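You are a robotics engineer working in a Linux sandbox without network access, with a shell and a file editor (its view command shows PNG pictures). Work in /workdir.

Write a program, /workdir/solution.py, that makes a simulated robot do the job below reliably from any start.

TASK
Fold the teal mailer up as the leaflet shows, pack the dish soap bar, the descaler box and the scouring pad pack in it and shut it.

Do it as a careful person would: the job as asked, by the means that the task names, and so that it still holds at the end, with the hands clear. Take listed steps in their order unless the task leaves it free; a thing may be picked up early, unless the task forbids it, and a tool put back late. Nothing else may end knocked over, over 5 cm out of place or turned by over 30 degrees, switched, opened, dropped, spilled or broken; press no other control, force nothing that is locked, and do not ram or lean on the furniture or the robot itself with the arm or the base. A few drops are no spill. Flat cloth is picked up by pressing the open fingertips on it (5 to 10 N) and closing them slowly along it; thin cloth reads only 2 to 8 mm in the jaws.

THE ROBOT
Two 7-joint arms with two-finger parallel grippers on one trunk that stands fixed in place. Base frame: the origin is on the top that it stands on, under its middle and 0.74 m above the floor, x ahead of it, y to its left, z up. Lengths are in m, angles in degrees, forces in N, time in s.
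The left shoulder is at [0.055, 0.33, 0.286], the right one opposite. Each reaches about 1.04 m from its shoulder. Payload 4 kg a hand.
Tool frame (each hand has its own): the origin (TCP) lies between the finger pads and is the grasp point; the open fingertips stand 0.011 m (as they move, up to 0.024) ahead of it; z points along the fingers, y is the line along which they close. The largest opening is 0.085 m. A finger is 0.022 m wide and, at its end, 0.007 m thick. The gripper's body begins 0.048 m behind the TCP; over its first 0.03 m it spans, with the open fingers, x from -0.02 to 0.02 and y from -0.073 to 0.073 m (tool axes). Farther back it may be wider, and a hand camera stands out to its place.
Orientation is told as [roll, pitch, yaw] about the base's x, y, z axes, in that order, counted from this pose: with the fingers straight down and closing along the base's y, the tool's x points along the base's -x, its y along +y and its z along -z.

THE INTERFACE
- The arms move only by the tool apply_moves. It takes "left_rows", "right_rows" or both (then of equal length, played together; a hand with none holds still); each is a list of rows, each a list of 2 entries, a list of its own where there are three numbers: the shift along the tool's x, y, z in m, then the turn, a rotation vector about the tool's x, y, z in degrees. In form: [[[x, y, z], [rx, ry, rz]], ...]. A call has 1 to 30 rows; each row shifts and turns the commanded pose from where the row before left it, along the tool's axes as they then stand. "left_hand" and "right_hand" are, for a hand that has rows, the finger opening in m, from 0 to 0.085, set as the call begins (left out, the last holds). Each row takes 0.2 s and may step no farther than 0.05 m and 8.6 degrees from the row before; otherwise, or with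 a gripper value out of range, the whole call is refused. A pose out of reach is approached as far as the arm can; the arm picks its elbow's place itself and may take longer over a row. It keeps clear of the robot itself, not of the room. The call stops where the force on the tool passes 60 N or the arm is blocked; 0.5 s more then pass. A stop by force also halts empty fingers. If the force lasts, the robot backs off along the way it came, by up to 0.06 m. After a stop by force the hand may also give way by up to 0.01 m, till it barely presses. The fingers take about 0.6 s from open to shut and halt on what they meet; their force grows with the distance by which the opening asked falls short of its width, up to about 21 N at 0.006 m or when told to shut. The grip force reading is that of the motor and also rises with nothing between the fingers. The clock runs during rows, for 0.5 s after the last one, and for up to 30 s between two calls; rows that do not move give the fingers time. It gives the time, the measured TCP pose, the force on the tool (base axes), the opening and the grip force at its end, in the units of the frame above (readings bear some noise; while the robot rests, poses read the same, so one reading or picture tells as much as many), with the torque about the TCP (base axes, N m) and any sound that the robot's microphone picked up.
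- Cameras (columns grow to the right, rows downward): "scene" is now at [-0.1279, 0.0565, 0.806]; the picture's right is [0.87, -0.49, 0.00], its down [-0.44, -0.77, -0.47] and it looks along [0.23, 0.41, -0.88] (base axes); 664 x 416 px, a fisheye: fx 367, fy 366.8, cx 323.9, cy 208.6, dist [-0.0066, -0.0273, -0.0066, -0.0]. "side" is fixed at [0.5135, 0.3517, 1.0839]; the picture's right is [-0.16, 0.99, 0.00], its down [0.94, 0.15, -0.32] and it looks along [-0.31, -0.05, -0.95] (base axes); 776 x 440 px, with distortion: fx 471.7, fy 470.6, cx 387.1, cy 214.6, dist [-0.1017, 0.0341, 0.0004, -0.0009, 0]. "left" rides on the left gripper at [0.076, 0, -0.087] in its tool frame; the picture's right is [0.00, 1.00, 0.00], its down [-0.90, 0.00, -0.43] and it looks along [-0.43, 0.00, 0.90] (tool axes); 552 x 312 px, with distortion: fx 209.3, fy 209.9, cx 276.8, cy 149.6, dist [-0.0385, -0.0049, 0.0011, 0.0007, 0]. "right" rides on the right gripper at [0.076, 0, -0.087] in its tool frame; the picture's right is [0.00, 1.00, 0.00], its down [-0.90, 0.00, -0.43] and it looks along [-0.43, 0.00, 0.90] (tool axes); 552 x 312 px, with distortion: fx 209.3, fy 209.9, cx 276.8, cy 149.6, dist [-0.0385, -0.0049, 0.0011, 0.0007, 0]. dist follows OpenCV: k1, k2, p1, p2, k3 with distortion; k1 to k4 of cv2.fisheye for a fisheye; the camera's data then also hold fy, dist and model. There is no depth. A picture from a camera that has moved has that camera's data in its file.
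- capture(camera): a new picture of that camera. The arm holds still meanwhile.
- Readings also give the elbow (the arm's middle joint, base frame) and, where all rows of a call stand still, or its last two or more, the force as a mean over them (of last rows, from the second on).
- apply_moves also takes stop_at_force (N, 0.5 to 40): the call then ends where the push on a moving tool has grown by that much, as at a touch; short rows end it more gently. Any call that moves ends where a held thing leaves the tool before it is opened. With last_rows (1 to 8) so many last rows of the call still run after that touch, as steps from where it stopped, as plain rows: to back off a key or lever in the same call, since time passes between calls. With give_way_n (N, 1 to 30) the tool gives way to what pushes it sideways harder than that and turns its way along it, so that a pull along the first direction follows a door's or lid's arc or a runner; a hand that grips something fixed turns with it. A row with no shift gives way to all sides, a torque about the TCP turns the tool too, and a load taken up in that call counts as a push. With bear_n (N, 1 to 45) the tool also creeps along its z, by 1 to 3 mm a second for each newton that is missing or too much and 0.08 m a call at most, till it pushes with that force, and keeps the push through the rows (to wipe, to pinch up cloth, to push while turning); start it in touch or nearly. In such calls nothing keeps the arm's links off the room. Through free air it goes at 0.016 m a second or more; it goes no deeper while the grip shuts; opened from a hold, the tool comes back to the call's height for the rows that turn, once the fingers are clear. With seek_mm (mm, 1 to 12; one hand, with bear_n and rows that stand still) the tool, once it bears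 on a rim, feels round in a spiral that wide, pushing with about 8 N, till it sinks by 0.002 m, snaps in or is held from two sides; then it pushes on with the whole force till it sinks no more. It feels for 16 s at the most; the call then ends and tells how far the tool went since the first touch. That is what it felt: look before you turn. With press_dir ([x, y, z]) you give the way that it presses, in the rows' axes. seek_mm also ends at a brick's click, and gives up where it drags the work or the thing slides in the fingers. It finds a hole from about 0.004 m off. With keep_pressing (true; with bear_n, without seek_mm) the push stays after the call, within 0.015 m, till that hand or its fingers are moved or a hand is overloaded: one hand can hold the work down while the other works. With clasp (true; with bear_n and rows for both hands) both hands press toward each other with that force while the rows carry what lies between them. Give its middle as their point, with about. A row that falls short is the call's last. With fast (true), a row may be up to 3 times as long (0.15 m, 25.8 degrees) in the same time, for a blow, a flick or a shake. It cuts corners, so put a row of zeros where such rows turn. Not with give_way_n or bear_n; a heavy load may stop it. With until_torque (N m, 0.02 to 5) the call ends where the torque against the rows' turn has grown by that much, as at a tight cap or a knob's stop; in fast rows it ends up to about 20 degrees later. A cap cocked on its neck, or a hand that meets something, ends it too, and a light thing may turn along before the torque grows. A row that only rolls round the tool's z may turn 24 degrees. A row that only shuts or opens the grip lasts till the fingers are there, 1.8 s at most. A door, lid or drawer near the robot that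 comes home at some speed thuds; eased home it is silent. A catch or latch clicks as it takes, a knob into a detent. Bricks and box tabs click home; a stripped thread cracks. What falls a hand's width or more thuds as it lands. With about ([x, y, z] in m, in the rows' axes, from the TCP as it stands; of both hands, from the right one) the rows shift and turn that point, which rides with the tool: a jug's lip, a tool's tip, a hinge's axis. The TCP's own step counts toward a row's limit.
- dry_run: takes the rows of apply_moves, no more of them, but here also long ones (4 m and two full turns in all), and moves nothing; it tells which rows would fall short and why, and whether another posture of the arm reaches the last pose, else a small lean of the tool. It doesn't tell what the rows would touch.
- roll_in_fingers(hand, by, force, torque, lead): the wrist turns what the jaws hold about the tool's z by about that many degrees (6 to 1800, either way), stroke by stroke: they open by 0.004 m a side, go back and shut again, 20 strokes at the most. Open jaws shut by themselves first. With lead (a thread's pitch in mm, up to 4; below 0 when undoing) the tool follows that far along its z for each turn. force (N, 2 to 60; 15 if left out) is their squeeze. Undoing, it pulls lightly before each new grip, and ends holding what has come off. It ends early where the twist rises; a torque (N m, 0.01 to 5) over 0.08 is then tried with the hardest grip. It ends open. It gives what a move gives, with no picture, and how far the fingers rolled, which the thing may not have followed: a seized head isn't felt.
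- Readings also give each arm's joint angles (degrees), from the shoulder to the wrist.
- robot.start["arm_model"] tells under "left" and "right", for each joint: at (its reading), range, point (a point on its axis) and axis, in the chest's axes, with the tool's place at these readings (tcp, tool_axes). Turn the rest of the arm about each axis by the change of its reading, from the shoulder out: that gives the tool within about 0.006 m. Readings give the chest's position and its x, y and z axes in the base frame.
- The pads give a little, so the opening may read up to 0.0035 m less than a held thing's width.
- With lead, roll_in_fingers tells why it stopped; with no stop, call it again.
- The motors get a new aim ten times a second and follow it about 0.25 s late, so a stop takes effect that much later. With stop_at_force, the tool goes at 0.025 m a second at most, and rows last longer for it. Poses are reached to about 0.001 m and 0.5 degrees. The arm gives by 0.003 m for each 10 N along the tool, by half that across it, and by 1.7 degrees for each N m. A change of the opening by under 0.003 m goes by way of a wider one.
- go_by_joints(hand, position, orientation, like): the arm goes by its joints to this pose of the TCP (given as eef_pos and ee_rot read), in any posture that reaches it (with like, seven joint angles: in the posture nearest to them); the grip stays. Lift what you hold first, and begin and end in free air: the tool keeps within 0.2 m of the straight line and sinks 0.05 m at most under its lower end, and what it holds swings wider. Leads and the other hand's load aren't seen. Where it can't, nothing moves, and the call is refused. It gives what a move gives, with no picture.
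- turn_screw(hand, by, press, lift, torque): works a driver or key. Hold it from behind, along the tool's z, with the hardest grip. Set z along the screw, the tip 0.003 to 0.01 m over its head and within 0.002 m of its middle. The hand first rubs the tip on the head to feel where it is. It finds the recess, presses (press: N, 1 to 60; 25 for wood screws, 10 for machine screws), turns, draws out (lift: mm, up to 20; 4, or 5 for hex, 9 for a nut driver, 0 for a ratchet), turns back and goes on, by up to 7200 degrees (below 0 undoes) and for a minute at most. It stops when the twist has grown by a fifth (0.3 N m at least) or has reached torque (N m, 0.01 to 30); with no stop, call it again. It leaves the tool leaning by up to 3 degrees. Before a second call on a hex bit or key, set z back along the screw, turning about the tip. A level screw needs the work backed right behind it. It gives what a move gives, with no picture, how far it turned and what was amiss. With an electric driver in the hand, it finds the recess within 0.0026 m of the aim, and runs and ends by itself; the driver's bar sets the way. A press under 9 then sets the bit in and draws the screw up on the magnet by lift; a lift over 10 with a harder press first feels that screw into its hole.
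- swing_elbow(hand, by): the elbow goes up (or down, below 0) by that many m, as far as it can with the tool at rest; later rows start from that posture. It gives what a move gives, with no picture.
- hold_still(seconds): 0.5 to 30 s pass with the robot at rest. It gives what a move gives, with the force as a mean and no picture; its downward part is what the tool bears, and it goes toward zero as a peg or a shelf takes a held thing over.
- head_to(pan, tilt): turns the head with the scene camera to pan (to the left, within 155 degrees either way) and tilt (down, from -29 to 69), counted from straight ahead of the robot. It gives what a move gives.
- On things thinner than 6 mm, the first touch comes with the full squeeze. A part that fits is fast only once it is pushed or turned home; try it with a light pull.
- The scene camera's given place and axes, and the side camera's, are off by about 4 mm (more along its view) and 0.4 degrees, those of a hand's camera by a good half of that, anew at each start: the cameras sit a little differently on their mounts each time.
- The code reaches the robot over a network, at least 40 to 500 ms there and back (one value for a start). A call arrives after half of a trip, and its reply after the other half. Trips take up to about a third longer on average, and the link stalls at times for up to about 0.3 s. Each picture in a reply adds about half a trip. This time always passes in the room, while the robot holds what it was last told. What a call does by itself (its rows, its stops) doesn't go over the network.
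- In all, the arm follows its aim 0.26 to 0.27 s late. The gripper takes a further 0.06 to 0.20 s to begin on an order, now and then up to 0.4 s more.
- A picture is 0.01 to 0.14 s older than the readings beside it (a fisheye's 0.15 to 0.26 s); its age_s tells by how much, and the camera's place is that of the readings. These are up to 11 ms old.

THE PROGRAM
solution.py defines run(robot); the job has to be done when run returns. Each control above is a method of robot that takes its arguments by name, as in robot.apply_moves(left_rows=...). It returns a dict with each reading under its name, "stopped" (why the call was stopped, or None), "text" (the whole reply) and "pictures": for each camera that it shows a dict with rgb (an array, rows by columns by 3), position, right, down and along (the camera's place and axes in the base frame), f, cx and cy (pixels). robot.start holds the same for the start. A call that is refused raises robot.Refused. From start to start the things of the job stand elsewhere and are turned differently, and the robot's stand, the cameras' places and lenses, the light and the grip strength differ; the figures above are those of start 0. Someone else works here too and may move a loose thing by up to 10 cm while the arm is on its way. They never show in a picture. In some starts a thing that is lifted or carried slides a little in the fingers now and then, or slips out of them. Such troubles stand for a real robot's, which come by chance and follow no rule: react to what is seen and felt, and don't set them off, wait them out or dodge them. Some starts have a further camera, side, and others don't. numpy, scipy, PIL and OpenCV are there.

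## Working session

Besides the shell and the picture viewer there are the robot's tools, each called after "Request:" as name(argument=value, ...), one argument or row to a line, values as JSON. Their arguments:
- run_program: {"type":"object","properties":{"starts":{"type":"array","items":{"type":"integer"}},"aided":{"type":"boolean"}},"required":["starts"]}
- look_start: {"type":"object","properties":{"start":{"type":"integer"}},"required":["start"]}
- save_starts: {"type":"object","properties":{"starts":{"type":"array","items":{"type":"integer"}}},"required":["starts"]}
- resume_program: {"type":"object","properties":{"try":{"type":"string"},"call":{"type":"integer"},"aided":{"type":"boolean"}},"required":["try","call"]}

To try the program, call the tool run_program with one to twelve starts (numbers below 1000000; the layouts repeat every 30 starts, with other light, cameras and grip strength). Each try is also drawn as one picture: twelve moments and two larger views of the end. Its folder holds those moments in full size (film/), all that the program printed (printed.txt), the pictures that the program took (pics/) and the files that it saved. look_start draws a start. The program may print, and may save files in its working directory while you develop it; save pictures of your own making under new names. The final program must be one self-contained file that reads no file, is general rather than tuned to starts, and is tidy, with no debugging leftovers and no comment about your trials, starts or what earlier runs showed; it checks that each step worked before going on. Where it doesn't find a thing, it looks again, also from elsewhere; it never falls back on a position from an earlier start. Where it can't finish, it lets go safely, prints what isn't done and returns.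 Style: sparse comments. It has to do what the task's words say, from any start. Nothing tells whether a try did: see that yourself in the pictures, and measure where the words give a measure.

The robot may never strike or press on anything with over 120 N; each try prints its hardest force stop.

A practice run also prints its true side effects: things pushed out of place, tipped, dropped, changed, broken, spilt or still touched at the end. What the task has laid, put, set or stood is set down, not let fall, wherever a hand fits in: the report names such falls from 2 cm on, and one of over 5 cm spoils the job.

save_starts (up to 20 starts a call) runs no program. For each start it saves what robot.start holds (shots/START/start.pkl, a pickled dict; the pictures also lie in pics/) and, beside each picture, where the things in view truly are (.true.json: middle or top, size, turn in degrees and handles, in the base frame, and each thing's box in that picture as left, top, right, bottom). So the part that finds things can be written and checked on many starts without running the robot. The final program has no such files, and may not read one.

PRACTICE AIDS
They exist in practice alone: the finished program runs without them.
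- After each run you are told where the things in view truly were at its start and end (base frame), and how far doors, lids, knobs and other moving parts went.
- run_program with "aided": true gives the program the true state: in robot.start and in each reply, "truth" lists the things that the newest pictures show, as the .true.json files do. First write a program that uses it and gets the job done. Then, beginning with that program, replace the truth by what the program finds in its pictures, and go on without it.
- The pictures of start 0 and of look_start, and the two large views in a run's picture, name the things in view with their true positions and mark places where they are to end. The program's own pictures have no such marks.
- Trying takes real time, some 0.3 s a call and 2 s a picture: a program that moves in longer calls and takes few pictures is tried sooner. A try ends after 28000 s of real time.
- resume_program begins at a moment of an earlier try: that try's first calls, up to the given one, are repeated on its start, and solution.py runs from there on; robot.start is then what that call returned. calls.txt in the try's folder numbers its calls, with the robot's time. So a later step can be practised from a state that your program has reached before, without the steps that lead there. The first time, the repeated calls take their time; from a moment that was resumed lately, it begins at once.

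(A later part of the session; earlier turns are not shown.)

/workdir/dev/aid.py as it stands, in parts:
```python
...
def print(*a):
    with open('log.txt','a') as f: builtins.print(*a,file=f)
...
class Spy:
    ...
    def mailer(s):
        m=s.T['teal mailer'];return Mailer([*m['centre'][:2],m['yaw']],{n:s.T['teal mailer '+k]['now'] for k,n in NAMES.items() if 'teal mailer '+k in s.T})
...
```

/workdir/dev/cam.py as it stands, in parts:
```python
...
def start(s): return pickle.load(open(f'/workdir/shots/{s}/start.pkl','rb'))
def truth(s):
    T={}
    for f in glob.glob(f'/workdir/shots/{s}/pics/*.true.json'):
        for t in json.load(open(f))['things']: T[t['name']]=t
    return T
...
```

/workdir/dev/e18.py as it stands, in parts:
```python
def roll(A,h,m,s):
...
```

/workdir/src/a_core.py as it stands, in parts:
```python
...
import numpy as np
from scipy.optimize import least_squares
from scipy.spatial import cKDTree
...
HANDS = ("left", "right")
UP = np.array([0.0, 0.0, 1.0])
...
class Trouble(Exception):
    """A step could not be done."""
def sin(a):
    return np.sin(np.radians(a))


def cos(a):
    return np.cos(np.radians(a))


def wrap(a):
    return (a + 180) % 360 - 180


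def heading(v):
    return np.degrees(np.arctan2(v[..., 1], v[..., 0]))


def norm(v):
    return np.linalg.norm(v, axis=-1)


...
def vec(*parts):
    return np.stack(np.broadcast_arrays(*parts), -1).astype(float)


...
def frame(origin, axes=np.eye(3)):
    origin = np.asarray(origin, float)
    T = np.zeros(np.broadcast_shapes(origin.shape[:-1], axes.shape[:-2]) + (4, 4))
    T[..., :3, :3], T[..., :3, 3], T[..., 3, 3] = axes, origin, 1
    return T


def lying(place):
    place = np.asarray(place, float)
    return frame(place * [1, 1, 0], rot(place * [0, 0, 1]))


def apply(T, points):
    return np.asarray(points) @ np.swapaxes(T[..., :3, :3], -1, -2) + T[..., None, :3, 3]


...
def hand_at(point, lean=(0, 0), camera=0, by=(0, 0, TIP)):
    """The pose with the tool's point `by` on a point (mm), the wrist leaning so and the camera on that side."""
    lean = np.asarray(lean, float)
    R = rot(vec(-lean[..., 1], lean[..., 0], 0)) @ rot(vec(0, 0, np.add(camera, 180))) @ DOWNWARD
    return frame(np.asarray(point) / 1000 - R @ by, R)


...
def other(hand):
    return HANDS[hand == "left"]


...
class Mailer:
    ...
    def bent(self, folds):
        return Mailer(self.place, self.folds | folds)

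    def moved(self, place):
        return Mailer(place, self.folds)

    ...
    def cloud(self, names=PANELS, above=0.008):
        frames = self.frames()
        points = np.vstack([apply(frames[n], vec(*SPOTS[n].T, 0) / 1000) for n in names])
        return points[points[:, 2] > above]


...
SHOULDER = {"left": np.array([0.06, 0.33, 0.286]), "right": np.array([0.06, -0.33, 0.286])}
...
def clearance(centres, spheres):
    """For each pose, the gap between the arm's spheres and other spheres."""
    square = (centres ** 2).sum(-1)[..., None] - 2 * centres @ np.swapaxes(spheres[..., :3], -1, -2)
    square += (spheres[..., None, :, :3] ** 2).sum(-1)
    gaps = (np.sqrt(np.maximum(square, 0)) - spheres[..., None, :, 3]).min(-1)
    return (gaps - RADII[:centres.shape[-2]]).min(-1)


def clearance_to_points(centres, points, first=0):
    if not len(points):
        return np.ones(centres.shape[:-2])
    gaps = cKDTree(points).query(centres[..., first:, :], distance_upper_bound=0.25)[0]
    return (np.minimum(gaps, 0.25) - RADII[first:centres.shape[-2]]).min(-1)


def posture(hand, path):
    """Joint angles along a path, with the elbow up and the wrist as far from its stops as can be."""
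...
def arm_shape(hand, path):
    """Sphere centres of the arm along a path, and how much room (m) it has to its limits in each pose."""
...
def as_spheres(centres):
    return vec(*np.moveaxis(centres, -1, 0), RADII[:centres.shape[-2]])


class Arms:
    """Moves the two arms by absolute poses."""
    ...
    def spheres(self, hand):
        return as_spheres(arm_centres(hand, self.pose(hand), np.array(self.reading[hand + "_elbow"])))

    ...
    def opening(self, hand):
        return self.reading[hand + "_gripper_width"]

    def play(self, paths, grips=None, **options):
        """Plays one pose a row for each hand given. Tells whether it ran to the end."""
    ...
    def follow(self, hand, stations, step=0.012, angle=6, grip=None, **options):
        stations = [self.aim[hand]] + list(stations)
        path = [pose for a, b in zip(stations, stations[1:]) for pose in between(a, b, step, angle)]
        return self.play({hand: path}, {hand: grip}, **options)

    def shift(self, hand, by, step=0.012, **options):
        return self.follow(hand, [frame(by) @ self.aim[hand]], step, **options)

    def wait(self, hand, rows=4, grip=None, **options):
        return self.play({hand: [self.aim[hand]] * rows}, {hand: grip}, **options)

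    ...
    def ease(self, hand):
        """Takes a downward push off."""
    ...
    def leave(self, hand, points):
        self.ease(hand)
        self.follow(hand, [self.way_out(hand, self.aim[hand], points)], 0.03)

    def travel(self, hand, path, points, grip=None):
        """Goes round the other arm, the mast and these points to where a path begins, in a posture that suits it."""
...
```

```bash
cd /workdir; for f in e6 e8 e9 e21 e22 e23 e24; do echo "--- $f"; cat dev/$f.py; done; echo; cat dev/cam.py; cat dev/lay.py; cat dev/pics.py; cat dev/log
```

```text
--- e6
def run(robot):
    b=Bot(robot);W,Q=mailer(b)
    RR=lean(Q,0,0,[0,-1,0]);d=0
    F=lambda v,z,u=0:(W(u,v,z)-RR@[-0.011,0,0.024]+d,RR)
    up=lambda:[F(-124,0),F(-123.5,2),F(-122.5,6),F(-121,12)]+[F(-52.5-72.5*cos(a)-1.5*sin(a),58*sin(a)) for a in range(25,91,8)]
    A=lambda a:F(-52.5-58*cos(a)-1.5*sin(a),1.5+58*sin(a)-1.5*cos(a))
    F=lambda v,z,u=25:(W(u,v,z)-RR@[-0.011,0,0.024]+d,RR)
    S,m=sweep('right',up()+[A(120),A(140)]);print(m)
    hold(b,'left',*holder('left',[W(u,v,3) for u in (75,120,150) for v in (0,35)],np.vstack([S,flap(W,[(u,-125) for u in range(-136,137,17)],(0,-52.5),(-1,0,0),(90,115,140))])),30);W,Q=mailer(b)
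    travel(b,'right',*F(-130,8),grip=0)
    print(touch(b,'right',dist=0.009)[0]);p0=touch(b,'right',Q[:,1],4)[0];b.show('edge')
    d=p0-F(-125,0)[0];print(np.round(d*1000,1))
    b.play({'right':up()});b.show('a89')
    for a1 in (125,135,140):
        b.play({'right':[A(a) for a in np.linspace(95,a1,8)]+[A(a1)]*2});b.show(f'a{a1}')
        b.play({'right':[A(a) for a in np.linspace(a1,70,8)]});b.show('rel')
    look(b,'end')
--- e8
def run(robot):
    b=Bot(robot);W,Q=mailer(b)
    travel(b,'left',[0.35,0.25,0.2],rpy([0,0,180]))
    grab(b,'right',W,Q,35,-1);slide(b,'right',W,0.26,-0.12,181);letgo(b,'right');travel(b,'right',[0.45,-0.3,0.2],rpy([0,0,180]));W,Q=look(b,'moved');d=0
    def F(v,z,l=0,u=-40): R=lean(Q,0,l,[0,1,0]);return W(u,v,z)-R@[-0.011,0,0.024]+d,R
    A=lambda a:F(52.5+58*cos(a)+1.5*sin(a),1.5+58*sin(a)-1.5*cos(a),np.interp(a,[60,120],[42,20]))
    up=lambda:[F(291,0),F(290.5,2),F(289.5,6),F(288,12),F(285,24,3),F(281,38,9),F(272,62,16),F(258,88,23),F(238,113,30),F(208,140,37),F(178,155,42),F(150,125,42),F(115,85,42)]
    S,m=sweep('right',up()+[A(90),A(120),A(145)]);print(m)
    card=flap(W,[(u,v) for u in (-1,1) for u,v in ((u*136,60),(u*136,107),(u*144,172),(u*144,198),(u*80,292))],(0,52.5),(1,0,0),(90,105,120,135,150))
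    hold(b,'left',*holder('left',[W(u,v,3) for u in (-155,) for v in (-30,0,30)],np.vstack([S,card])),30);W,Q=look(b,'held')
    travel(b,'right',*F(298,8),grip=0)
    touch(b,'right',dist=0.009);p0=touch(b,'right',-Q[:,1],2)[0];b.show('edge')
    d=p0-F(292,0)[0];print(np.round(d*1000,1))
    b.play({'right':up()[:9]});b.show('mid','side');line(b,'right',up()[9:]+[A(a) for a in (60,70,80,90)],0.045,8);W,Q=look(b,'up');d=0
    for a1 in (148,):
        b.play({'right':[A(a) for a in np.linspace(95,a1,10)]+[A(a1)]*15});b.show(f'a{a1}','side');b.cap('left')
        b.play({'right':[A(a) for a in np.linspace(a1,60,12)]});b.show('rel','left')
    look(b,'end')
--- e9
def run(robot):
    b=Bot(robot);W,Q=mailer(b);d=0
    w=0.06
    def F(v,z,l=35,u=-62): R=lean(Q,0,l,[1,0,0]);return W(u,v,z)-R@[0,-w/2,0.019]+d,R
    travel(b,'right',*F(305,8),grip=w)
    touch(b,'right',dist=0.028);line(b,'right',[F(286,-20),F(278,0),F(268,45),F(262,60)]);b.show('mid','right');still(b,'right',4,grips={'right':0});b.show('shut','right');print(b.last['right_gripper_width'])
    def A(a,r,l=0): return tip(W(-62,52.5+r*cos(a),1.5+r*sin(a)),lean(Q,0,l,[1,0,0]))
    line(b,'right',[A(a,190,min(30,90-a)) for a in range(25,91,5)],0.03);still(b,'right',4);W,Q=look(b,'up')
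    p=touch(b,'right',[0,0,1],3,0.04)[0];r=(p[2]-TIP)*1000-1.5;print(r);still(b,'right',5);b.show('taut')
    for a in (100,110,120,130,140):
        line(b,'right',[A(a-5,r+1,(95-a)*.4),A(a,r+1,(90-a)*.4)],0.02);still(b,'right',10);b.show(f'a{a}')
    b.cap('side')
    line(b,'right',[A(a,r-1,(90-a)*.4) for a in range(135,89,-5)],0.02);still(b,'right',10);b.show('a90')
    letgo(b,'right');b.show('rel');b.last=robot.hold_still(seconds=20);look(b,'end')
--- e21
@guard
def run(A):
    seed(A,{'front':68,'back':66,'lid':17,'tuck':-15,('side',-1):90,('top',-1):80,('inner',-1):99,('front ear',-1):90,('back ear',-1):90});m=show(A,'start','scene','left')
    m=upright(A,'left',m,-1,-40);m=upright(A,'left',m,1,-30)
    A.travel('right',[m.frame@hand_at((200,60,120),(0,0),0)],m.cloud())
    G=lambda z:hand_at((-90,-10,z),(0,0),270);place=(0.32,0.05,-90);fake(A,m.moved(place));P=lying(np.linspace(m.place,place,8))@G(45)
    A.travel('left',[m.frame@G(90),*P],m.cloud(),0.03);A.follow('left',P[:1]);A.wait('left',4,0);A.play({'left':P});m=show(A,'moved','scene')
    m=ear(A,'right',m,1,1);m=ear(A,'right',m,1,-1);m=side(A,'right',m,1);m=lock(A,'right',m,1)
--- e22
@guard
def run(A):
    seed(A,{'front':86,'back':78,'lid':18});m=show(A,'start','scene','left')
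    A.travel('left',[m.frame@hand_at((-200,60,120),(0,0),180)],m.cloud())
    m=slide(A,'right',m,(0.32,-0.05,m.place[2]+wrap(-90-m.place[2])));fake(A,m);m=show(A,'slid','scene')
    C=arm_shape('right',m.frame@np.vstack([wall_path(1),wall_path(-1)]))[0]
    hold(A,'left',holder(A,'left',m,[(-180,0,3),(-200,0,3)],C),m)
    m=wall(A,'right',m,1);m=wall(A,'right',m,-1);A.reading=A.robot.hold_still(seconds=20);show(A,'later','scene')
--- e23
@guard
def run(A):
    seed(A,{'front':69,'back':146,'lid':10});m=show(A,'start','scene','left')
    A.ease('right');A.follow('right',m.frame@wall_path(1,top=130)[::-1]);fake(A,m.bent({'back':86}));m=show(A,'rel','scene','left')
    A.travel('right',[m.frame@hand_at((200,60,120),(0,0),0)],m.cloud())
    m=slide(A,'left',m,(0.325,0.04,-90),35,180);fake(A,m);m=show(A,'slid','scene')
    hold(A,'left',m.frame@hand_at((-75,0,3),(-20,10),180),m)
    m=ear(A,'right',m,1,1);m=ear(A,'right',m,1,-1)
    m=upright(A,'right',m,-1,50);m=upright(A,'right',m,1,50)
    m=side(A,'right',m,1);m=lock(A,'right',m,1)
--- e24
@guard
def run(A):
    h='right';show(A,'start',h)
    for n,g in ((15,None),(22,None),(30,None),(40,None),(25,0.014),(35,None)):
        A.wait(h,10,g,bear_n=n);c='click' in A.reading['text'];show(A,f'press {n} {A.pose(h)[2,3]-0.024:.4f} {A.opening(h)}',h)
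        if c:break
    A.wait(h,3,0.025);A.ease(h);A.shift(h,-A.aim[h][:3,2]*0.08,0.02);show(A,'locked','scene',h)

import numpy as np, cv2, json, pickle, glob
def project(p, P):
    P=np.asarray(P,float)-np.asarray(p['position'])
    x=P@np.asarray(p['right']);y=P@np.asarray(p['down']);z=P@np.asarray(p['along'])
    d=p.get('dist',[0]*5)
    if p.get('model')=='fisheye':
        r=np.hypot(x,y)+1e-12; th=np.arctan2(r,z); t2=th*th
        td=th*(1+d[0]*t2+d[1]*t2**2+d[2]*t2**3+d[3]*t2**4)
        a=x/r*td;b=y/r*td; ok=th<1.35
    else:
        zz=np.maximum(z,1e-6);a=x/zz;b=y/zz;r2=a*a+b*b; ok=(z>0.01)&(r2<4)
        k=1+d[0]*r2+d[1]*r2**2+d[4]*r2**3
        a,b=a*k+2*d[2]*a*b+d[3]*(r2+2*a*a), b*k+d[2]*(r2+2*b*b)+2*d[3]*a*b
    u=p['f']*a+p['cx'];v=p.get('fy',p['f'])*b+p['cy']
    return np.stack([np.where(ok,u,-1e4),np.where(ok,v,-1e4)],-1)
def ortho(p,x0,x1,y0,y1,res,z=0,org=(0,0),yaw=0):
    xs=np.arange(x0,x1,res);ys=np.arange(y0,y1,res)
    X,Y=np.meshgrid(xs,ys,indexing='ij')
    c,s=np.cos(np.radians(yaw)),np.sin(np.radians(yaw))
    uv=project(p,np.stack([org[0]+c*X-s*Y,org[1]+s*X+c*Y,np.full_like(X,z)],-1)).astype(np.float32)
    return cv2.remap(np.ascontiguousarray(p['rgb']),uv[...,0],uv[...,1],cv2.INTER_CUBIC)
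def load(path):
    p=json.load(open(path.replace('.png','.json')));p['rgb']=cv2.imread(path)[...,::-1].copy();return p
def start(s): return pickle.load(open(f'/workdir/shots/{s}/start.pkl','rb'))
def truth(s):
    T={}
    for f in glob.glob(f'/workdir/shots/{s}/pics/*.true.json'):
        for t in json.load(open(f))['things']: T[t['name']]=t
    return T
def save(n,im): cv2.imwrite('/workdir/v/'+n,np.ascontiguousarray(im[...,::-1]) if im.ndim==3 else im)
def grid(ims,n):
    h=max(i.shape[0] for i in ims);w=max(i.shape[1] for i in ims)
    ims=[np.pad(i,((0,h-i.shape[0]),(0,w-i.shape[1]),(0,0))) for i in ims]
    while len(ims)%n: ims.append(np.zeros_like(ims[0]))
    return np.vstack([np.hstack(ims[i:i+n]) for i in range(0,len(ims),n)])
import sys;sys.path.insert(0,'/workdir/dev')
from cam import *
H=[(0,-125),(90,-125),(90,-122),(113,-121),(136.6,-107),(136.6,-56),(93,-55),(166,-53.5),(173,-49),(245,-46.5),(245,46.5),(173,49),(166,53.5),(93,55),(136.6,56),(136.6,107),(113,121),(90,122),(82,128),(120,143),(144,172),(144,198),(120,218),(82,225),(80,292),(0,292)]
OUT=np.array(H+[(-u,v) for u,v in H[::-1]])/1000
def R2(a): a=np.radians(a);return np.array([[np.cos(a),-np.sin(a)],[np.sin(a),np.cos(a)]])
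K=215
px=lambda P:np.int32(np.round(np.stack([(np.asarray(P)[...,1]+0.68)*K,(np.asarray(P)[...,0]+0.22)*K],-1)))
DIAG=(4,8,9,10,14,16)
def draw(s,poses=()):
    T=truth(s);im=np.full((205,300,3),255,np.uint8);im[0]=im[:,0]=0
    n=np.array(T['union nut']['centre'][:2]) if 'union nut' in T else None
    if n is not None:
        d=np.array([1,-1])/2**.5 if s in DIAG else np.array([1,0.]);e=n+0.075*d;t=np.array([-d[1],d[0]])
        cv2.line(im,px(e-2*t),px(e+0.33*t),(150,100,0));cv2.line(im,px(e+0.33*t+d),px(e+0.33*t-d),(255,0,0));cv2.circle(im,px(n),3,(0,0,0),-1)
    m=T['teal mailer'];cv2.fillPoly(im,[px(OUT@R2(m['yaw']).T+m['centre'][:2])],(120,200,200))
    for p in poses: cv2.polylines(im,[px(OUT@R2(p[2]).T+p[:2])],True,(255,0,255))
    for c in((0,0),(.06,.33),(.06,-.33)):cv2.circle(im,px(c),int(.048*K),(90,90,90),1)
    for k,c in(('dish soap bar',(220,160,0)),('descaler box',(0,0,255)),('scouring pad pack',(0,140,0))):
        if k in T:
            t=T[k];cv2.fillPoly(im,[px(np.array([[1,1],[1,-1],[-1,-1],[-1,1]])*t['size'][:2]/2@R2(t['yaw']).T+t['centre'][:2])],c)
    cv2.putText(im,str(s),(3,14),0,0.5,(0,0,0));return im
if __name__=='__main__': save('a.png',grid([draw(s) for s in range(30)],5))
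import sys,os; sys.path.insert(0,'/workdir/dev')
from cam import *
# usage: pics.py run cols scale [names or slice]
runs=sorted(glob.glob('/workdir/runs/*'),key=lambda d:int(os.path.basename(d).split('_')[0]))
r=sys.argv[1];d=runs[int(r)] if r.startswith('-') else [x for x in runs if int(os.path.basename(x).split('_')[0])==int(r)][0]
fs=[f for f in sorted(glob.glob(d+'/pics/*.png')) if not os.path.basename(f).startswith('000')]
print(d,' '.join(f'{i}:'+os.path.basename(f)[:-4] for i,f in enumerate(fs)) if len(sys.argv)<5 else len(fs))
if len(sys.argv)>4:
    sel=[]
    for a in sys.argv[4:]:
        sel+= eval(f'fs[{a}]') if ':' in a else [f for f in fs if a in os.path.basename(f)] if a.isalpha() else [fs[int(a)]]
else: sel=fs
ims=[]
for f in sel:
    im=cv2.imread(f)[...,::-1];k=float(sys.argv[3])*552/im.shape[1]
    im=cv2.resize(im,None,fx=k,fy=k,interpolation=cv2.INTER_CUBIC if k>1 else cv2.INTER_AREA)
    im=(255*(im/255.)**0.7).astype(np.uint8)
    cv2.putText(im,f'{fs.index(f)}:'+os.path.basename(f)[:-4],(3,14),0,0.5,(255,255,0),1);ims.append(im)
save('a.png',grid(ims,int(sys.argv[2])))
#!/bin/bash
d=$(ls -d /workdir/runs/* | sort -V | tail -${1:-1} | head -1); echo $d $(tail -1 $d/calls.txt | cut -c1-30); cut -c1-220 $d/log.txt | head -${2:-50}
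```

```bash
cd /workdir; cat dev/lib1.py | head -70; nproc; free -g
```

```text
SH={'left':np.array([0.055,0.33,0.286]),'right':np.array([0.055,-0.33,0.286])}
wrap=lambda a:(a+180)%360-180
def split(R):
    a=-R[:,2];ax=np.cross([0,0,1],a);t=ax/max(np.linalg.norm(ax),1e-9)*np.degrees(np.arccos(np.clip(a[2],-1,1)))
    x=rot(t).T@R[:,0];return t,np.degrees(np.arctan2(x[1],x[0]))
def join(t,psi): return rot(t)@rot([0,0,psi+180])@R0
def travel(b,h,p,R,z=0.13,grip=None):
    p0,Ra=b.cmd[h];p=np.array(p,float);path=[]
    def seg(a,c,f):
        n=int(np.ceil(max(np.linalg.norm(c-a)/0.045,f(None)/8,1)))
        path.extend((a+(c-a)*t,f(t)) for t in np.arange(1,n+1)/n)
    az=lambda p,R:np.degrees(np.arctan2(*(p-0.31*R[:,2]-SH[h])[1::-1]))
    t0,s0=split(Ra);t1,s1=split(R);a0,a1=az(p0,Ra),az(p,R)
    s0=a0+wrap(s0-a0);s1=a1+wrap(s1-a1)
    A=np.r_[p0[:2],max(z,p0[2])];B=np.r_[p[:2],max(z,p[2])]
    seg(p0,A,lambda t:0 if t is None else Ra)
    seg(A,B,lambda t:abs(s1-s0)+np.linalg.norm(t1-t0) if t is None else join(t0+(t1-t0)*t,s0+(s1-s0)*t))
    b.play({h:path});path=[]
    n=int(np.linalg.norm(p-B)/0.02)+2;path=[(p+(B-p)*(1-t)**2,R) for t in np.arange(1,n+1)/n]
    b.play({h:path},{} if grip is None else {h:grip})
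def line(b,h,pts,step=0.01,ang=5,**kw):
    path=[];p0,Ra=b.cmd[h]
    for p,R in pts:
        rv=Rot.from_matrix(Ra.T@R).as_rotvec(degrees=True);n=int(np.ceil(max(np.linalg.norm(p-p0)/step,np.linalg.norm(rv)/ang,1)))
        path+=[(p0+(p-p0)*t,Ra@rot(rv*t)) for t in np.arange(1,n+1)/n];p0,Ra=p,R
    b.play({h:path},**kw)
def hold(b,h,P,R,n=25,z=0.13):
    travel(b,h,*tip(P+[0,0,0.02],R),z=z,grip=0);press(b,h,n)
def look(b,tag,cam='side'):
    b.show(tag,cam);b.last=dict(b.last,truth=b.lastcap['truth']);return mailer(b)
sin=lambda a:np.sin(np.radians(a))
cos=lambda a:np.cos(np.radians(a))
HAND=np.array([[0,0,.014,.011],[0,0,-.008,.014],[0,.015,-.035,.02],[0,-.015,-.035,.02],[0,.045,-.07,.026],[0,-.045,-.07,.026],[0,0,-.085,.04],[.078,0,-.1,.034],[.05,0,-.18,.04]]+[[0,0,-z,.047] for z in (.12,.17,.22,.27,.31)])
MAST=np.array([[0,0,z,.05] for z in (0,.04,.08)]+[[-.02,0,z,.04] for z in np.arange(.12,.75,.05)]+[[0,0,.82,.13]])
def stand(h): return np.array([[*SH[h][:2],z,.048] for z in np.arange(0,.3,.045)])
def gap(A,B): return (np.linalg.norm(A[:,None,:3]-B[None,:,:3],axis=2)-A[:,None,3]-B[None,:,3]).min()
def body(h,p,R):
    S=HAND.copy();S[:,:3]=p+S[:,:3]@R.T;w=S[-1,:3];d=w-SH[h];n=np.linalg.norm(d);d=d/n
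    a=np.clip((n*n+.421**2-.314**2)/(2*n),-.42,.42);e=SH[h]+a*d+np.sqrt(.421**2-a*a)*unit([0,0,1]-d*d[2])
    q6=np.degrees(np.arccos(np.clip(unit(w-e)@R[:,2],-1,1)))
    arm=np.array([[*(w+(e-w)*t),.048] for t in (.2,.4,.6,.8,1)]+[[*(e+(SH[h]-e)*t),.05] for t in (.15,.3,.45,.6)])
    S2=np.vstack([S,arm])
    return S2,min(n-.25,.725-n,(114-q6)*.003,gap(S2,np.vstack([MAST,stand(other(h))])),gap(S,stand(h)),(S[4:,2]-S[4:,3]).min()+.01)
other=lambda h:'left' if h=='right' else 'right'
def sweep(h,path):
    o=[body(h,*path[i]) for i in np.unique(np.linspace(0,len(path)-1,10).astype(int))]
    return np.vstack([x[0] for x in o]),min(x[1] for x in o)
def holder(h,pts,obst):
    best=None
    for P in pts:
        for l,az in [(0,0)]+[(l,az) for l in (15,30,45) for az in range(0,360,30)]:
            for psi in range(0,360,45):
                R=join([-l*sin(az),l*cos(az),0],psi);S,m=body(h,*tip(P,R))
                if m<0:continue
                sc=min(m,gap(S[2:],obst),0.035)-l*0.0003
                if best is None or sc>best[0]:best=(sc,P,R,(l,az,psi))
    print('holder',h,round(best[0],3),np.round(best[1],3),best[3]);return best[1:3]
def flap(W,pts,hinge,axis,angles):
    "spheres swept by card points (u,v) turning about a hinge"
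    return np.array([[*W(*(np.r_[hinge,1.5]+rot(np.array(axis)*a)@np.r_[np.subtract(q,hinge),0])),0] for q in pts for a in angles])
def grab(b,h,W,Q,u=-35,cam=1):
    R=lean(Q,0,0,[cam,0,0]);travel(b,h,W(u,-55,100),R,grip=0.04);b.go(h,W(u,-52.5,50),step=0.015);still(b,h,4,grips={h:0})
def slide(b,h,W,x,y,da):
    p,R=b.cmd[h];c=W(0,0,0);n=int(max(abs(da)/5,15))
    b.play({h:[(c+(np.array([x,y,0])-c)*t+rot([0,0,da*t])@(p-c),rot([0,0,da*t])@R) for t in np.arange(1,n+1)/n]})
def letgo(b,h): still(b,h,3,grips={h:0.03});b.sync(h);b.go(h,b.cmd[h][0]+[0,0,0.07])
2
               total        used        free      shared  buff/cache   available
Mem:               3           0           3           0           0           3
Swap:              0           0           0
```

View /workdir/start0/pics/000_scene.png

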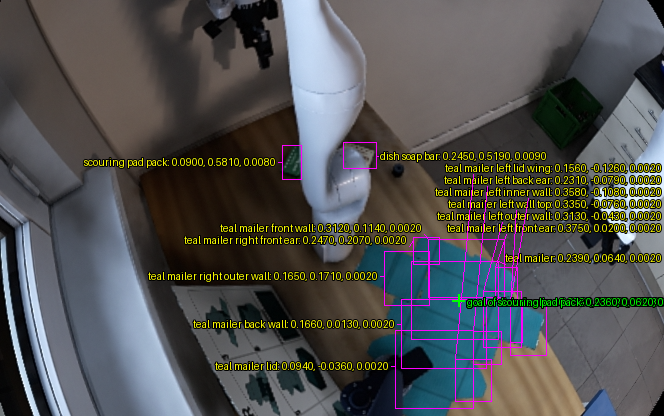

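```bash
cd /workdir; python3 dev/lay.py
```

```text
(no output)
```

View /workdir/v/a.png

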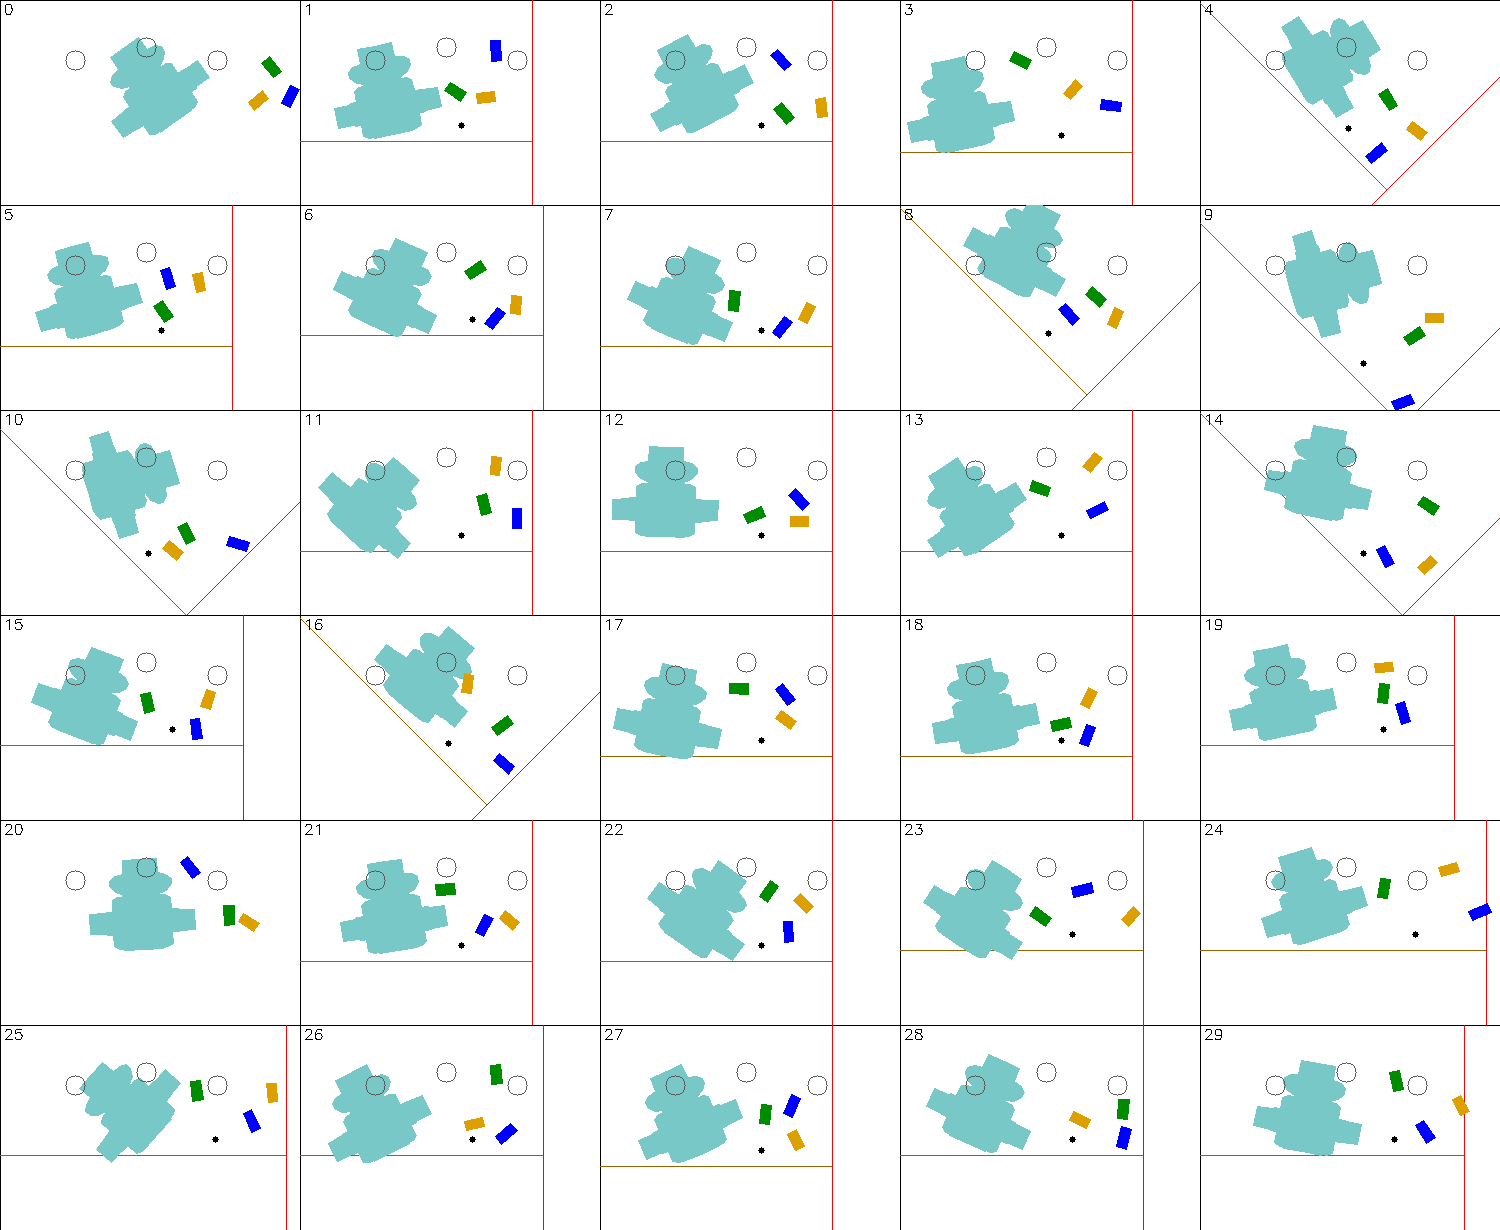

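```bash
cd /workdir; for r in 013 016 020 041 045 046 051; do d=$(ls -d runs/${r}_*); echo $d $(head -1 $d/calls.txt | cut -c1-40) '|' $(tail -1 $d/calls.txt | cut -c1-30) '|' $(ls $d/pics/*.png | wc -l) $(stat -c '%w' $d | cut -c12-19) $(stat -c '%y' $d/calls.txt | cut -c12-19) $(head -1 $d/log.txt | cut -c1-30); done; ls runs/051*; python3 - <<'E'
import sys;sys.path.insert(0,'dev')
from cam import *
for s in (1,4,20):
    T=truth(s);print(s,[k for k in T if 'mailer ' not in k]);print({k:v for k,v in T['descaler box'].items()} if 'descaler box' in T else '')
print(start(1).keys())
E
```

```text
runs/013_start20 1 6.2 s go_by_joints | 39 89.5 s apply_moves | 5 13:58:13 00:00:00 start 10.9 FL [-0.5 0.1 -0.2]
runs/016_start20 1 6.2 s go_by_joints | 87 328.0 s capture | 1 14:08:13 00:00:00 a120 w0 133.9 FL [ 1.1 3.3 28
runs/020_start20 1 6.2 s go_by_joints | 126 395.6 s capture | 5 14:39:01 00:00:00 >> right hand out of reach,
runs/041_start20 1 6.2 s go_by_joints | 193 560.5 s apply_moves | 9 15:50:58 00:00:00 start #2 t462 L-0.8,-4.0,30.9
runs/045_start20 1 6.2 s go_by_joints | 266 691.8 s apply_moves | 15 16:03:26 00:00:00 start #2 t580 L0.9,-0.1,0.5 R0
runs/046_start20 1 6.2 s go_by_joints | 301 752.9 s capture | 13 16:08:28 00:00:00 start #2 t668 L-2.2,-0.7,30.0
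runs/051_start20 1 6.2 s go_by_joints | 340 813.7 s capture | 5 16:35:35 00:00:00 start #1 t806 L-1.9,-0.2,29.0
calls.txt
film
film.png
log.txt
pics
printed.txt
readings.pkl
solution.py
start.pkl
truth.pkl
1 ['teal mailer', 'dish soap bar', 'descaler box', 'scouring pad pack', 'union nut']
{'name': 'descaler box', 'centre': [0.013, 0.23, 0.008], 'size': [0.095, 0.045, 0.016], 'yaw': 3.0, 'tilt': 0, 'foot_top_z': [0.0, 0.016]}
4 ['teal mailer', 'dish soap bar', 'descaler box', 'scouring pad pack', 'union nut']
{'name': 'descaler box', 'centre': [0.49, 0.139, 0.008], 'size': [0.095, 0.045, 0.016], 'yaw': -50.0, 'tilt': 0, 'foot_top_z': [0.0, 0.016], 'box': [211, 117, 259, 163]}
20 ['teal mailer', 'dish soap bar', 'descaler box', 'scouring pad pack']
{'name': 'descaler box', 'centre': [-0.003, 0.202, 0.008], 'size': [0.095, 0.045, 0.016], 'yaw': 38.0, 'tilt': 0, 'foot_top_z': [0.0, 0.016]}
dict_keys(['stopped', 'text', 'time_s', 'left_eef_pos', 'left_ee_rot', 'left_wrist_force', 'left_torque', 'left_gripper_width', 'left_grip_force', 'left_joint angles', 'left_elbow', 'right_eef_pos', 'right_ee_rot', 'right_wrist_force', 'right_torque', 'right_gripper_width', 'right_grip_force', 'right_joint angles', 'right_elbow', 'chest position', 'chest axes', 'head pan, tilt', 'pictures', 'arm_model'])
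```

```bash
cd /workdir
cat > src/b_plan.py <<'E'


# ---------------------------------------------------------------- where to work

ORIGIN = (0, 0, 0)
POSTS = np.array([[0, 0, 0], [0.06, 0.33, 0], [0.06, -0.33, 0]])
HANDLES = np.array([hand_at((u, -52.5, 38), (lean, 0), camera)
                    for u, lean in ((-45, -28), (-45, 0), (45, 0), (45, 28)) for camera in (0, 180)])
MOVES = [(axis, way) for axis in (1, 2, 3) for way in (1, -1)]
REGRIP = 25


def pressing(points):
    leans = [(0, 0)] + [(lean * cos(a), lean * sin(a)) for lean in (18, 36) for a in range(0, 360, 45)]
    choices = [(point, lean, camera) for point in points for lean in leans for camera in range(0, 360, 90)]
    return hand_at(*map(np.array, zip(*choices)))


def thinned(path, count=7):
    return path[np.unique(np.linspace(0, len(path) - 1, count).round().astype(int))]


def cramped(room):
    return np.where(room > 0, 2500 * np.maximum(0.025 - room, 0), np.inf)


def spread(cost, toll):
    """Least cost of sliding the mailer to each place of a grid, for each hand and grip."""
    while True:
        nearer = np.min([np.roll(cost, way, axis) for axis, way in MOVES], 0)
        better = np.minimum(cost, np.minimum(nearer, cost.min(0) + REGRIP) + toll)
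        if (better == cost).all():
            return cost
        cost = better


def legs_to(cost, node):
    """The cheapest way to a node as (grip, cells) legs."""
    legs = [(node[0], [node[1:]])]
    while True:
        nearer = min((tuple((node + way * np.eye(4, dtype=int)[axis]) % cost.shape) for axis, way in MOVES),
                     key=cost.__getitem__)
        regripped = (cost[(slice(None), *node[1:])].argmin(), *node[1:])
        if min(cost[nearer], cost[regripped] + REGRIP) >= cost[node]:
            return [leg for leg in legs if len(leg[1]) > 1]
        node = nearer if cost[nearer] <= cost[regripped] + REGRIP else regripped
        if node[0] != legs[0][0]:
            legs.insert(0, (node[0], []))
        legs[0][1].insert(0, node[1:])


class Bench:
    """Keeps track of what lies where, and brings the mailer and the hands into place for a step."""

    def __init__(self, robot):
        self.robot, self.arms = robot, Arms(robot)
        self.mailer = self.table = self.holder = self.hold = None
        self.things, self.walls = {}, np.zeros((0, 3))

    def clutter(self, but=None):
        return np.vstack([self.walls] + [thing.cloud() for name, thing in self.things.items() if name != but])

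    def obstacles(self, but=None):
        return np.vstack([self.mailer.cloud(), self.clutter(but)])

    def on_table(self, points):
        return -(points[..., :2] @ self.table[:, :2].T + self.table[:, 2]).max(-1)

    def make_way(self, hand, spheres):
        """Takes an idle arm clear of these spheres."""
        arms, points = self.arms, self.obstacles()
        if clearance(arms.spheres(hand)[:, :3], spheres) > 0.04:
            return
        side = np.sign(SHOULDER[hand][1])
        spots = np.array([(x, side * y, z) for x in (250, 350, 450, 550) for y in range(50, 700, 100) for z in (250, 380)])
        poses = hand_at(spots, (0, 0), heading(spots / 1000 - SHOULDER[hand]))[:, None]
        centres, room = (x[:, 0] for x in arm_shape(hand, poses))
        gaps = np.min([clearance(centres, np.vstack([spheres, arms.spheres(other(hand))])),
                       clearance_to_points(centres, points)], 0)
        merit = np.minimum(gaps, 0.12) - 0.1 * norm(poses[:, 0, :3, 3] - arms.pose(hand)[:3, 3])
        arms.travel(hand, poses[np.argmax(np.where(room > 0.02, merit, -9))], points)

    def reach(self, hand, path, grip=0, points=None):
        if self.holder == hand:
            self.let_go()
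        if self.holder is None:
            self.make_way(other(hand), as_spheres(arm_shape(hand, thinned(path))[0]).reshape(-1, 4))
        self.arms.travel(hand, path, self.obstacles() if points is None else points, grip)

    def let_go(self):
        hand, arms = self.holder, self.arms
        self.holder = self.hold = None
        if hand:
            arms.ease(hand)
            if arms.opening(hand) > 0.0015:
                arms.wait(hand, 3, 0.04)
                arms.shift(hand, -0.062 * arms.aim[hand][:3, 2], 0.02)
            arms.leave(hand, self.obstacles())

    def pinch(self, hand, path, aside=(0, 0, 0)):
        """Takes hold of card from its edge; aside is where that edge may be off the grip's plane."""
        arms = self.arms
        above = frame(self.mailer.axes @ aside) @ path[0] @ frame([[0, 0, -0.058], [0, 0, -0.015]])
        self.reach(hand, np.vstack([above, path]), 0.075)
        arms.follow(hand, [above[1], path[0]])
        arms.wait(hand, 4, 0)
        if not 0.0015 < arms.opening(hand) < 0.006:
            raise Trouble("the fingers did not get hold of the card")

    def take_handle(self, hand, hold, places):
        if self.holder != hand or not np.allclose(self.hold, hold):
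            self.let_go()
            self.pinch(hand, lying(places) @ hold, (0, -0.011, 0))
            self.holder, self.hold = hand, hold
            self.mailer = self.mailer.bent({"front": 90})

    def hold_down(self, hand, hold):
        pose = self.mailer.frame @ hold
        self.let_go()
        self.reach(hand, np.array([frame(0.008 * UP) @ pose]))
        self.arms.wait(hand, 10, bear_n=30, keep_pressing=True, press_dir=(-pose[2, :3]).tolist())
        self.holder, self.hold = hand, hold

    def carry(self, hand, hold, places):
        places = vec(*places.T[:2], np.unwrap(places[:, 2], period=360))
        places = np.vstack([places[:1]] * 2 + [places] + [places[-1:]] * 2).repeat(3, 0)
        places = np.vstack([places[0], uniform_filter1d(places, 9, axis=0)[5:-4]])
        if self.holder != hand:
            self.let_go()
        some = thinned(places, 12)
        swept = np.vstack([self.mailer.moved(place).cloud()[::3] for place in some])
        self.make_way(other(hand), np.vstack([as_spheres(arm_shape(hand, lying(some) @ hold)[0]).reshape(-1, 4), vec(*swept.T, 0)]))
        self.take_handle(hand, hold, places)
        if not self.arms.play({hand: lying(places) @ hold}):
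            raise Trouble("the mailer slipped out of the fingers")
        self.mailer = self.mailer.moved(places[-1])

    def free_places(self):
        """A grid of places through the present one, and how much room the mailer has in each."""
        x, y, yaw = self.mailer.place
        xs, ys = (at + 0.025 * np.arange(min((low - at) // 0.025, -2), max((high - at) // 0.025, 2) + 1)
                  for at, low, high in ((x, 0.1, 0.5), (y, -0.48, 0.15)))
        places = vec(*np.meshgrid(xs, ys, yaw + np.arange(0, 360, 12), indexing="ij"))
        here = (np.abs(xs - x).argmin(), np.abs(ys - y).argmin(), 0)
        shape, into = self.mailer.moved(ORIGIN), np.linalg.inv(lying(places))

        def gap(own, points):
            return cKDTree(own).query(apply(into, points), distance_upper_bound=0.15)[0].min(-1, initial=1)

        room = np.min([gap(shape.cloud(above=-1), self.clutter()) - 0.012, gap(shape.cloud() * [1, 1, 0], POSTS) - 0.065,
                       self.on_table(apply(lying(places), [(u, v, 0) for u in (-0.07, 0.07) for v in (-0.02, 0.055)])).min(-1)], 0)
        if room[here] < 0.005:
            beside = np.maximum(norm(places[..., :2] - [x, y]), 0.002 * np.abs(wrap(places[..., 2] - yaw)))
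            room = np.maximum(room, np.minimum(room - room[here] - 0.2 * beside + 0.008, 0.005))
        room[[0, -1]] = room[:, [0, -1]] = -1
        return places, room, here

    def set_up(self, ways, holds=None, suits=None, hands=HANDS, movable=True):
        """Slides the mailer to where a hand can work in one of these ways while the other has one of these holds."""
        places, room, here = self.free_places()
        grips = [(hand, hold) for hand in HANDS for hold in HANDLES]
        cost, toll = np.full((2, len(grips)) + room.shape, np.inf, np.float32)
        for i, (hand, hold) in enumerate(grips):
            cost[i][here] = 0 if self.holder == hand and np.allclose(self.hold, hold) else REGRIP
            if movable:
                spare = arm_shape(hand, (lying(places[room > 0]) @ hold)[:, None])[1][:, 0]
                toll[i][room > 0] = 1 + cramped(np.minimum(spare, room[room > 0])) / 20
        cost = spread(cost, toll)
        cells = np.argwhere(np.isfinite(cost.min(0)) & (suits(places) if suits else True))
        frames, costs = lying(places[tuple(cells.T)]), cost[(slice(None), *cells.T)] + 10 * (cells != here).any(-1)
        if holds is not HANDLES:
            costs[:, (cells == here).all(-1)] = 0
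        options = [(hand, way) for hand in hands for way in ways]
        fares = {hand: costs[[g[0] != hand for g in grips]] if holds is HANDLES else costs.min(0, keepdims=True) for hand in hands}
        strain = np.array([cramped(np.min([arm_shape(hand, frames[:, None] @ thinned(path, 4))[1].min(-1) for path in way], 0))
                           for hand, way in options])
        bounds = strain + [fares[hand].min(0) for hand, _ in options]
        least, best = np.inf, None
        for o, c in zip(*np.unravel_index(np.argsort(bounds, None)[:1500], bounds.shape)):
            if bounds[o, c] >= least - 3:
                break
            hand, way = options[o]
            centres, spare = (np.concatenate(x) for x in zip(*(arm_shape(hand, frames[c] @ thinned(path, 9)) for path in way)))
            totals = fares[hand][:, c] + cramped(min(spare.min(), clearance_to_points(centres, self.clutter()).min() + 0.005))
            if holds is not None and totals.min() < least:
                holding, spare = (x[:, 0] for x in arm_shape(other(hand), (frames[c] @ holds)[:, None]))
                totals = totals + cramped(np.min([spare, clearance(holding, as_spheres(centres).reshape(-1, 4)),
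                                                  clearance_to_points(holding, self.clutter())], 0)) + 20 * (1 + holds[:, 2, 2])
            if totals.min() < least:
                least, best = totals.min(), (hand, way, tuple(cells[c]), totals.argmin())
        if best is None:
            raise Trouble("no place where the hands can do the step")
        hand, way, cell, index = best
        grip = HANDS.index(other(hand)) * len(HANDLES) + index if holds is HANDLES else cost[(slice(None), *cell)].argmin()
        for i, leg in legs_to(cost, (grip, *cell)):
            self.carry(*grips[i], places[tuple(np.transpose(leg))])
        if holds is HANDLES:
            self.take_handle(other(hand), holds[index], [self.mailer.place])
        return hand, way, None if holds is None else holds[index]
E
sed -i 's/^from scipy.optimize import least_squares/from scipy.ndimage import uniform_filter1d\nfrom scipy.optimize import least_squares/' src/a_core.py
python3 - <<'E'
import time
exec(open('/workdir/src/a_core.py').read()+open('/workdir/src/b_plan.py').read())
P=lying(np.random.rand(6000,3)*[.3,.5,360]+[.2,-.4,0])@HANDLES[0]
t=time.time();arm_shape('left',P[:,None]);print(time.time()-t)
t=time.time();posture('left',P[:,None]);print(time.time()-t)
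E
```

```text
0.1385946273803711
0.003428220748901367
```

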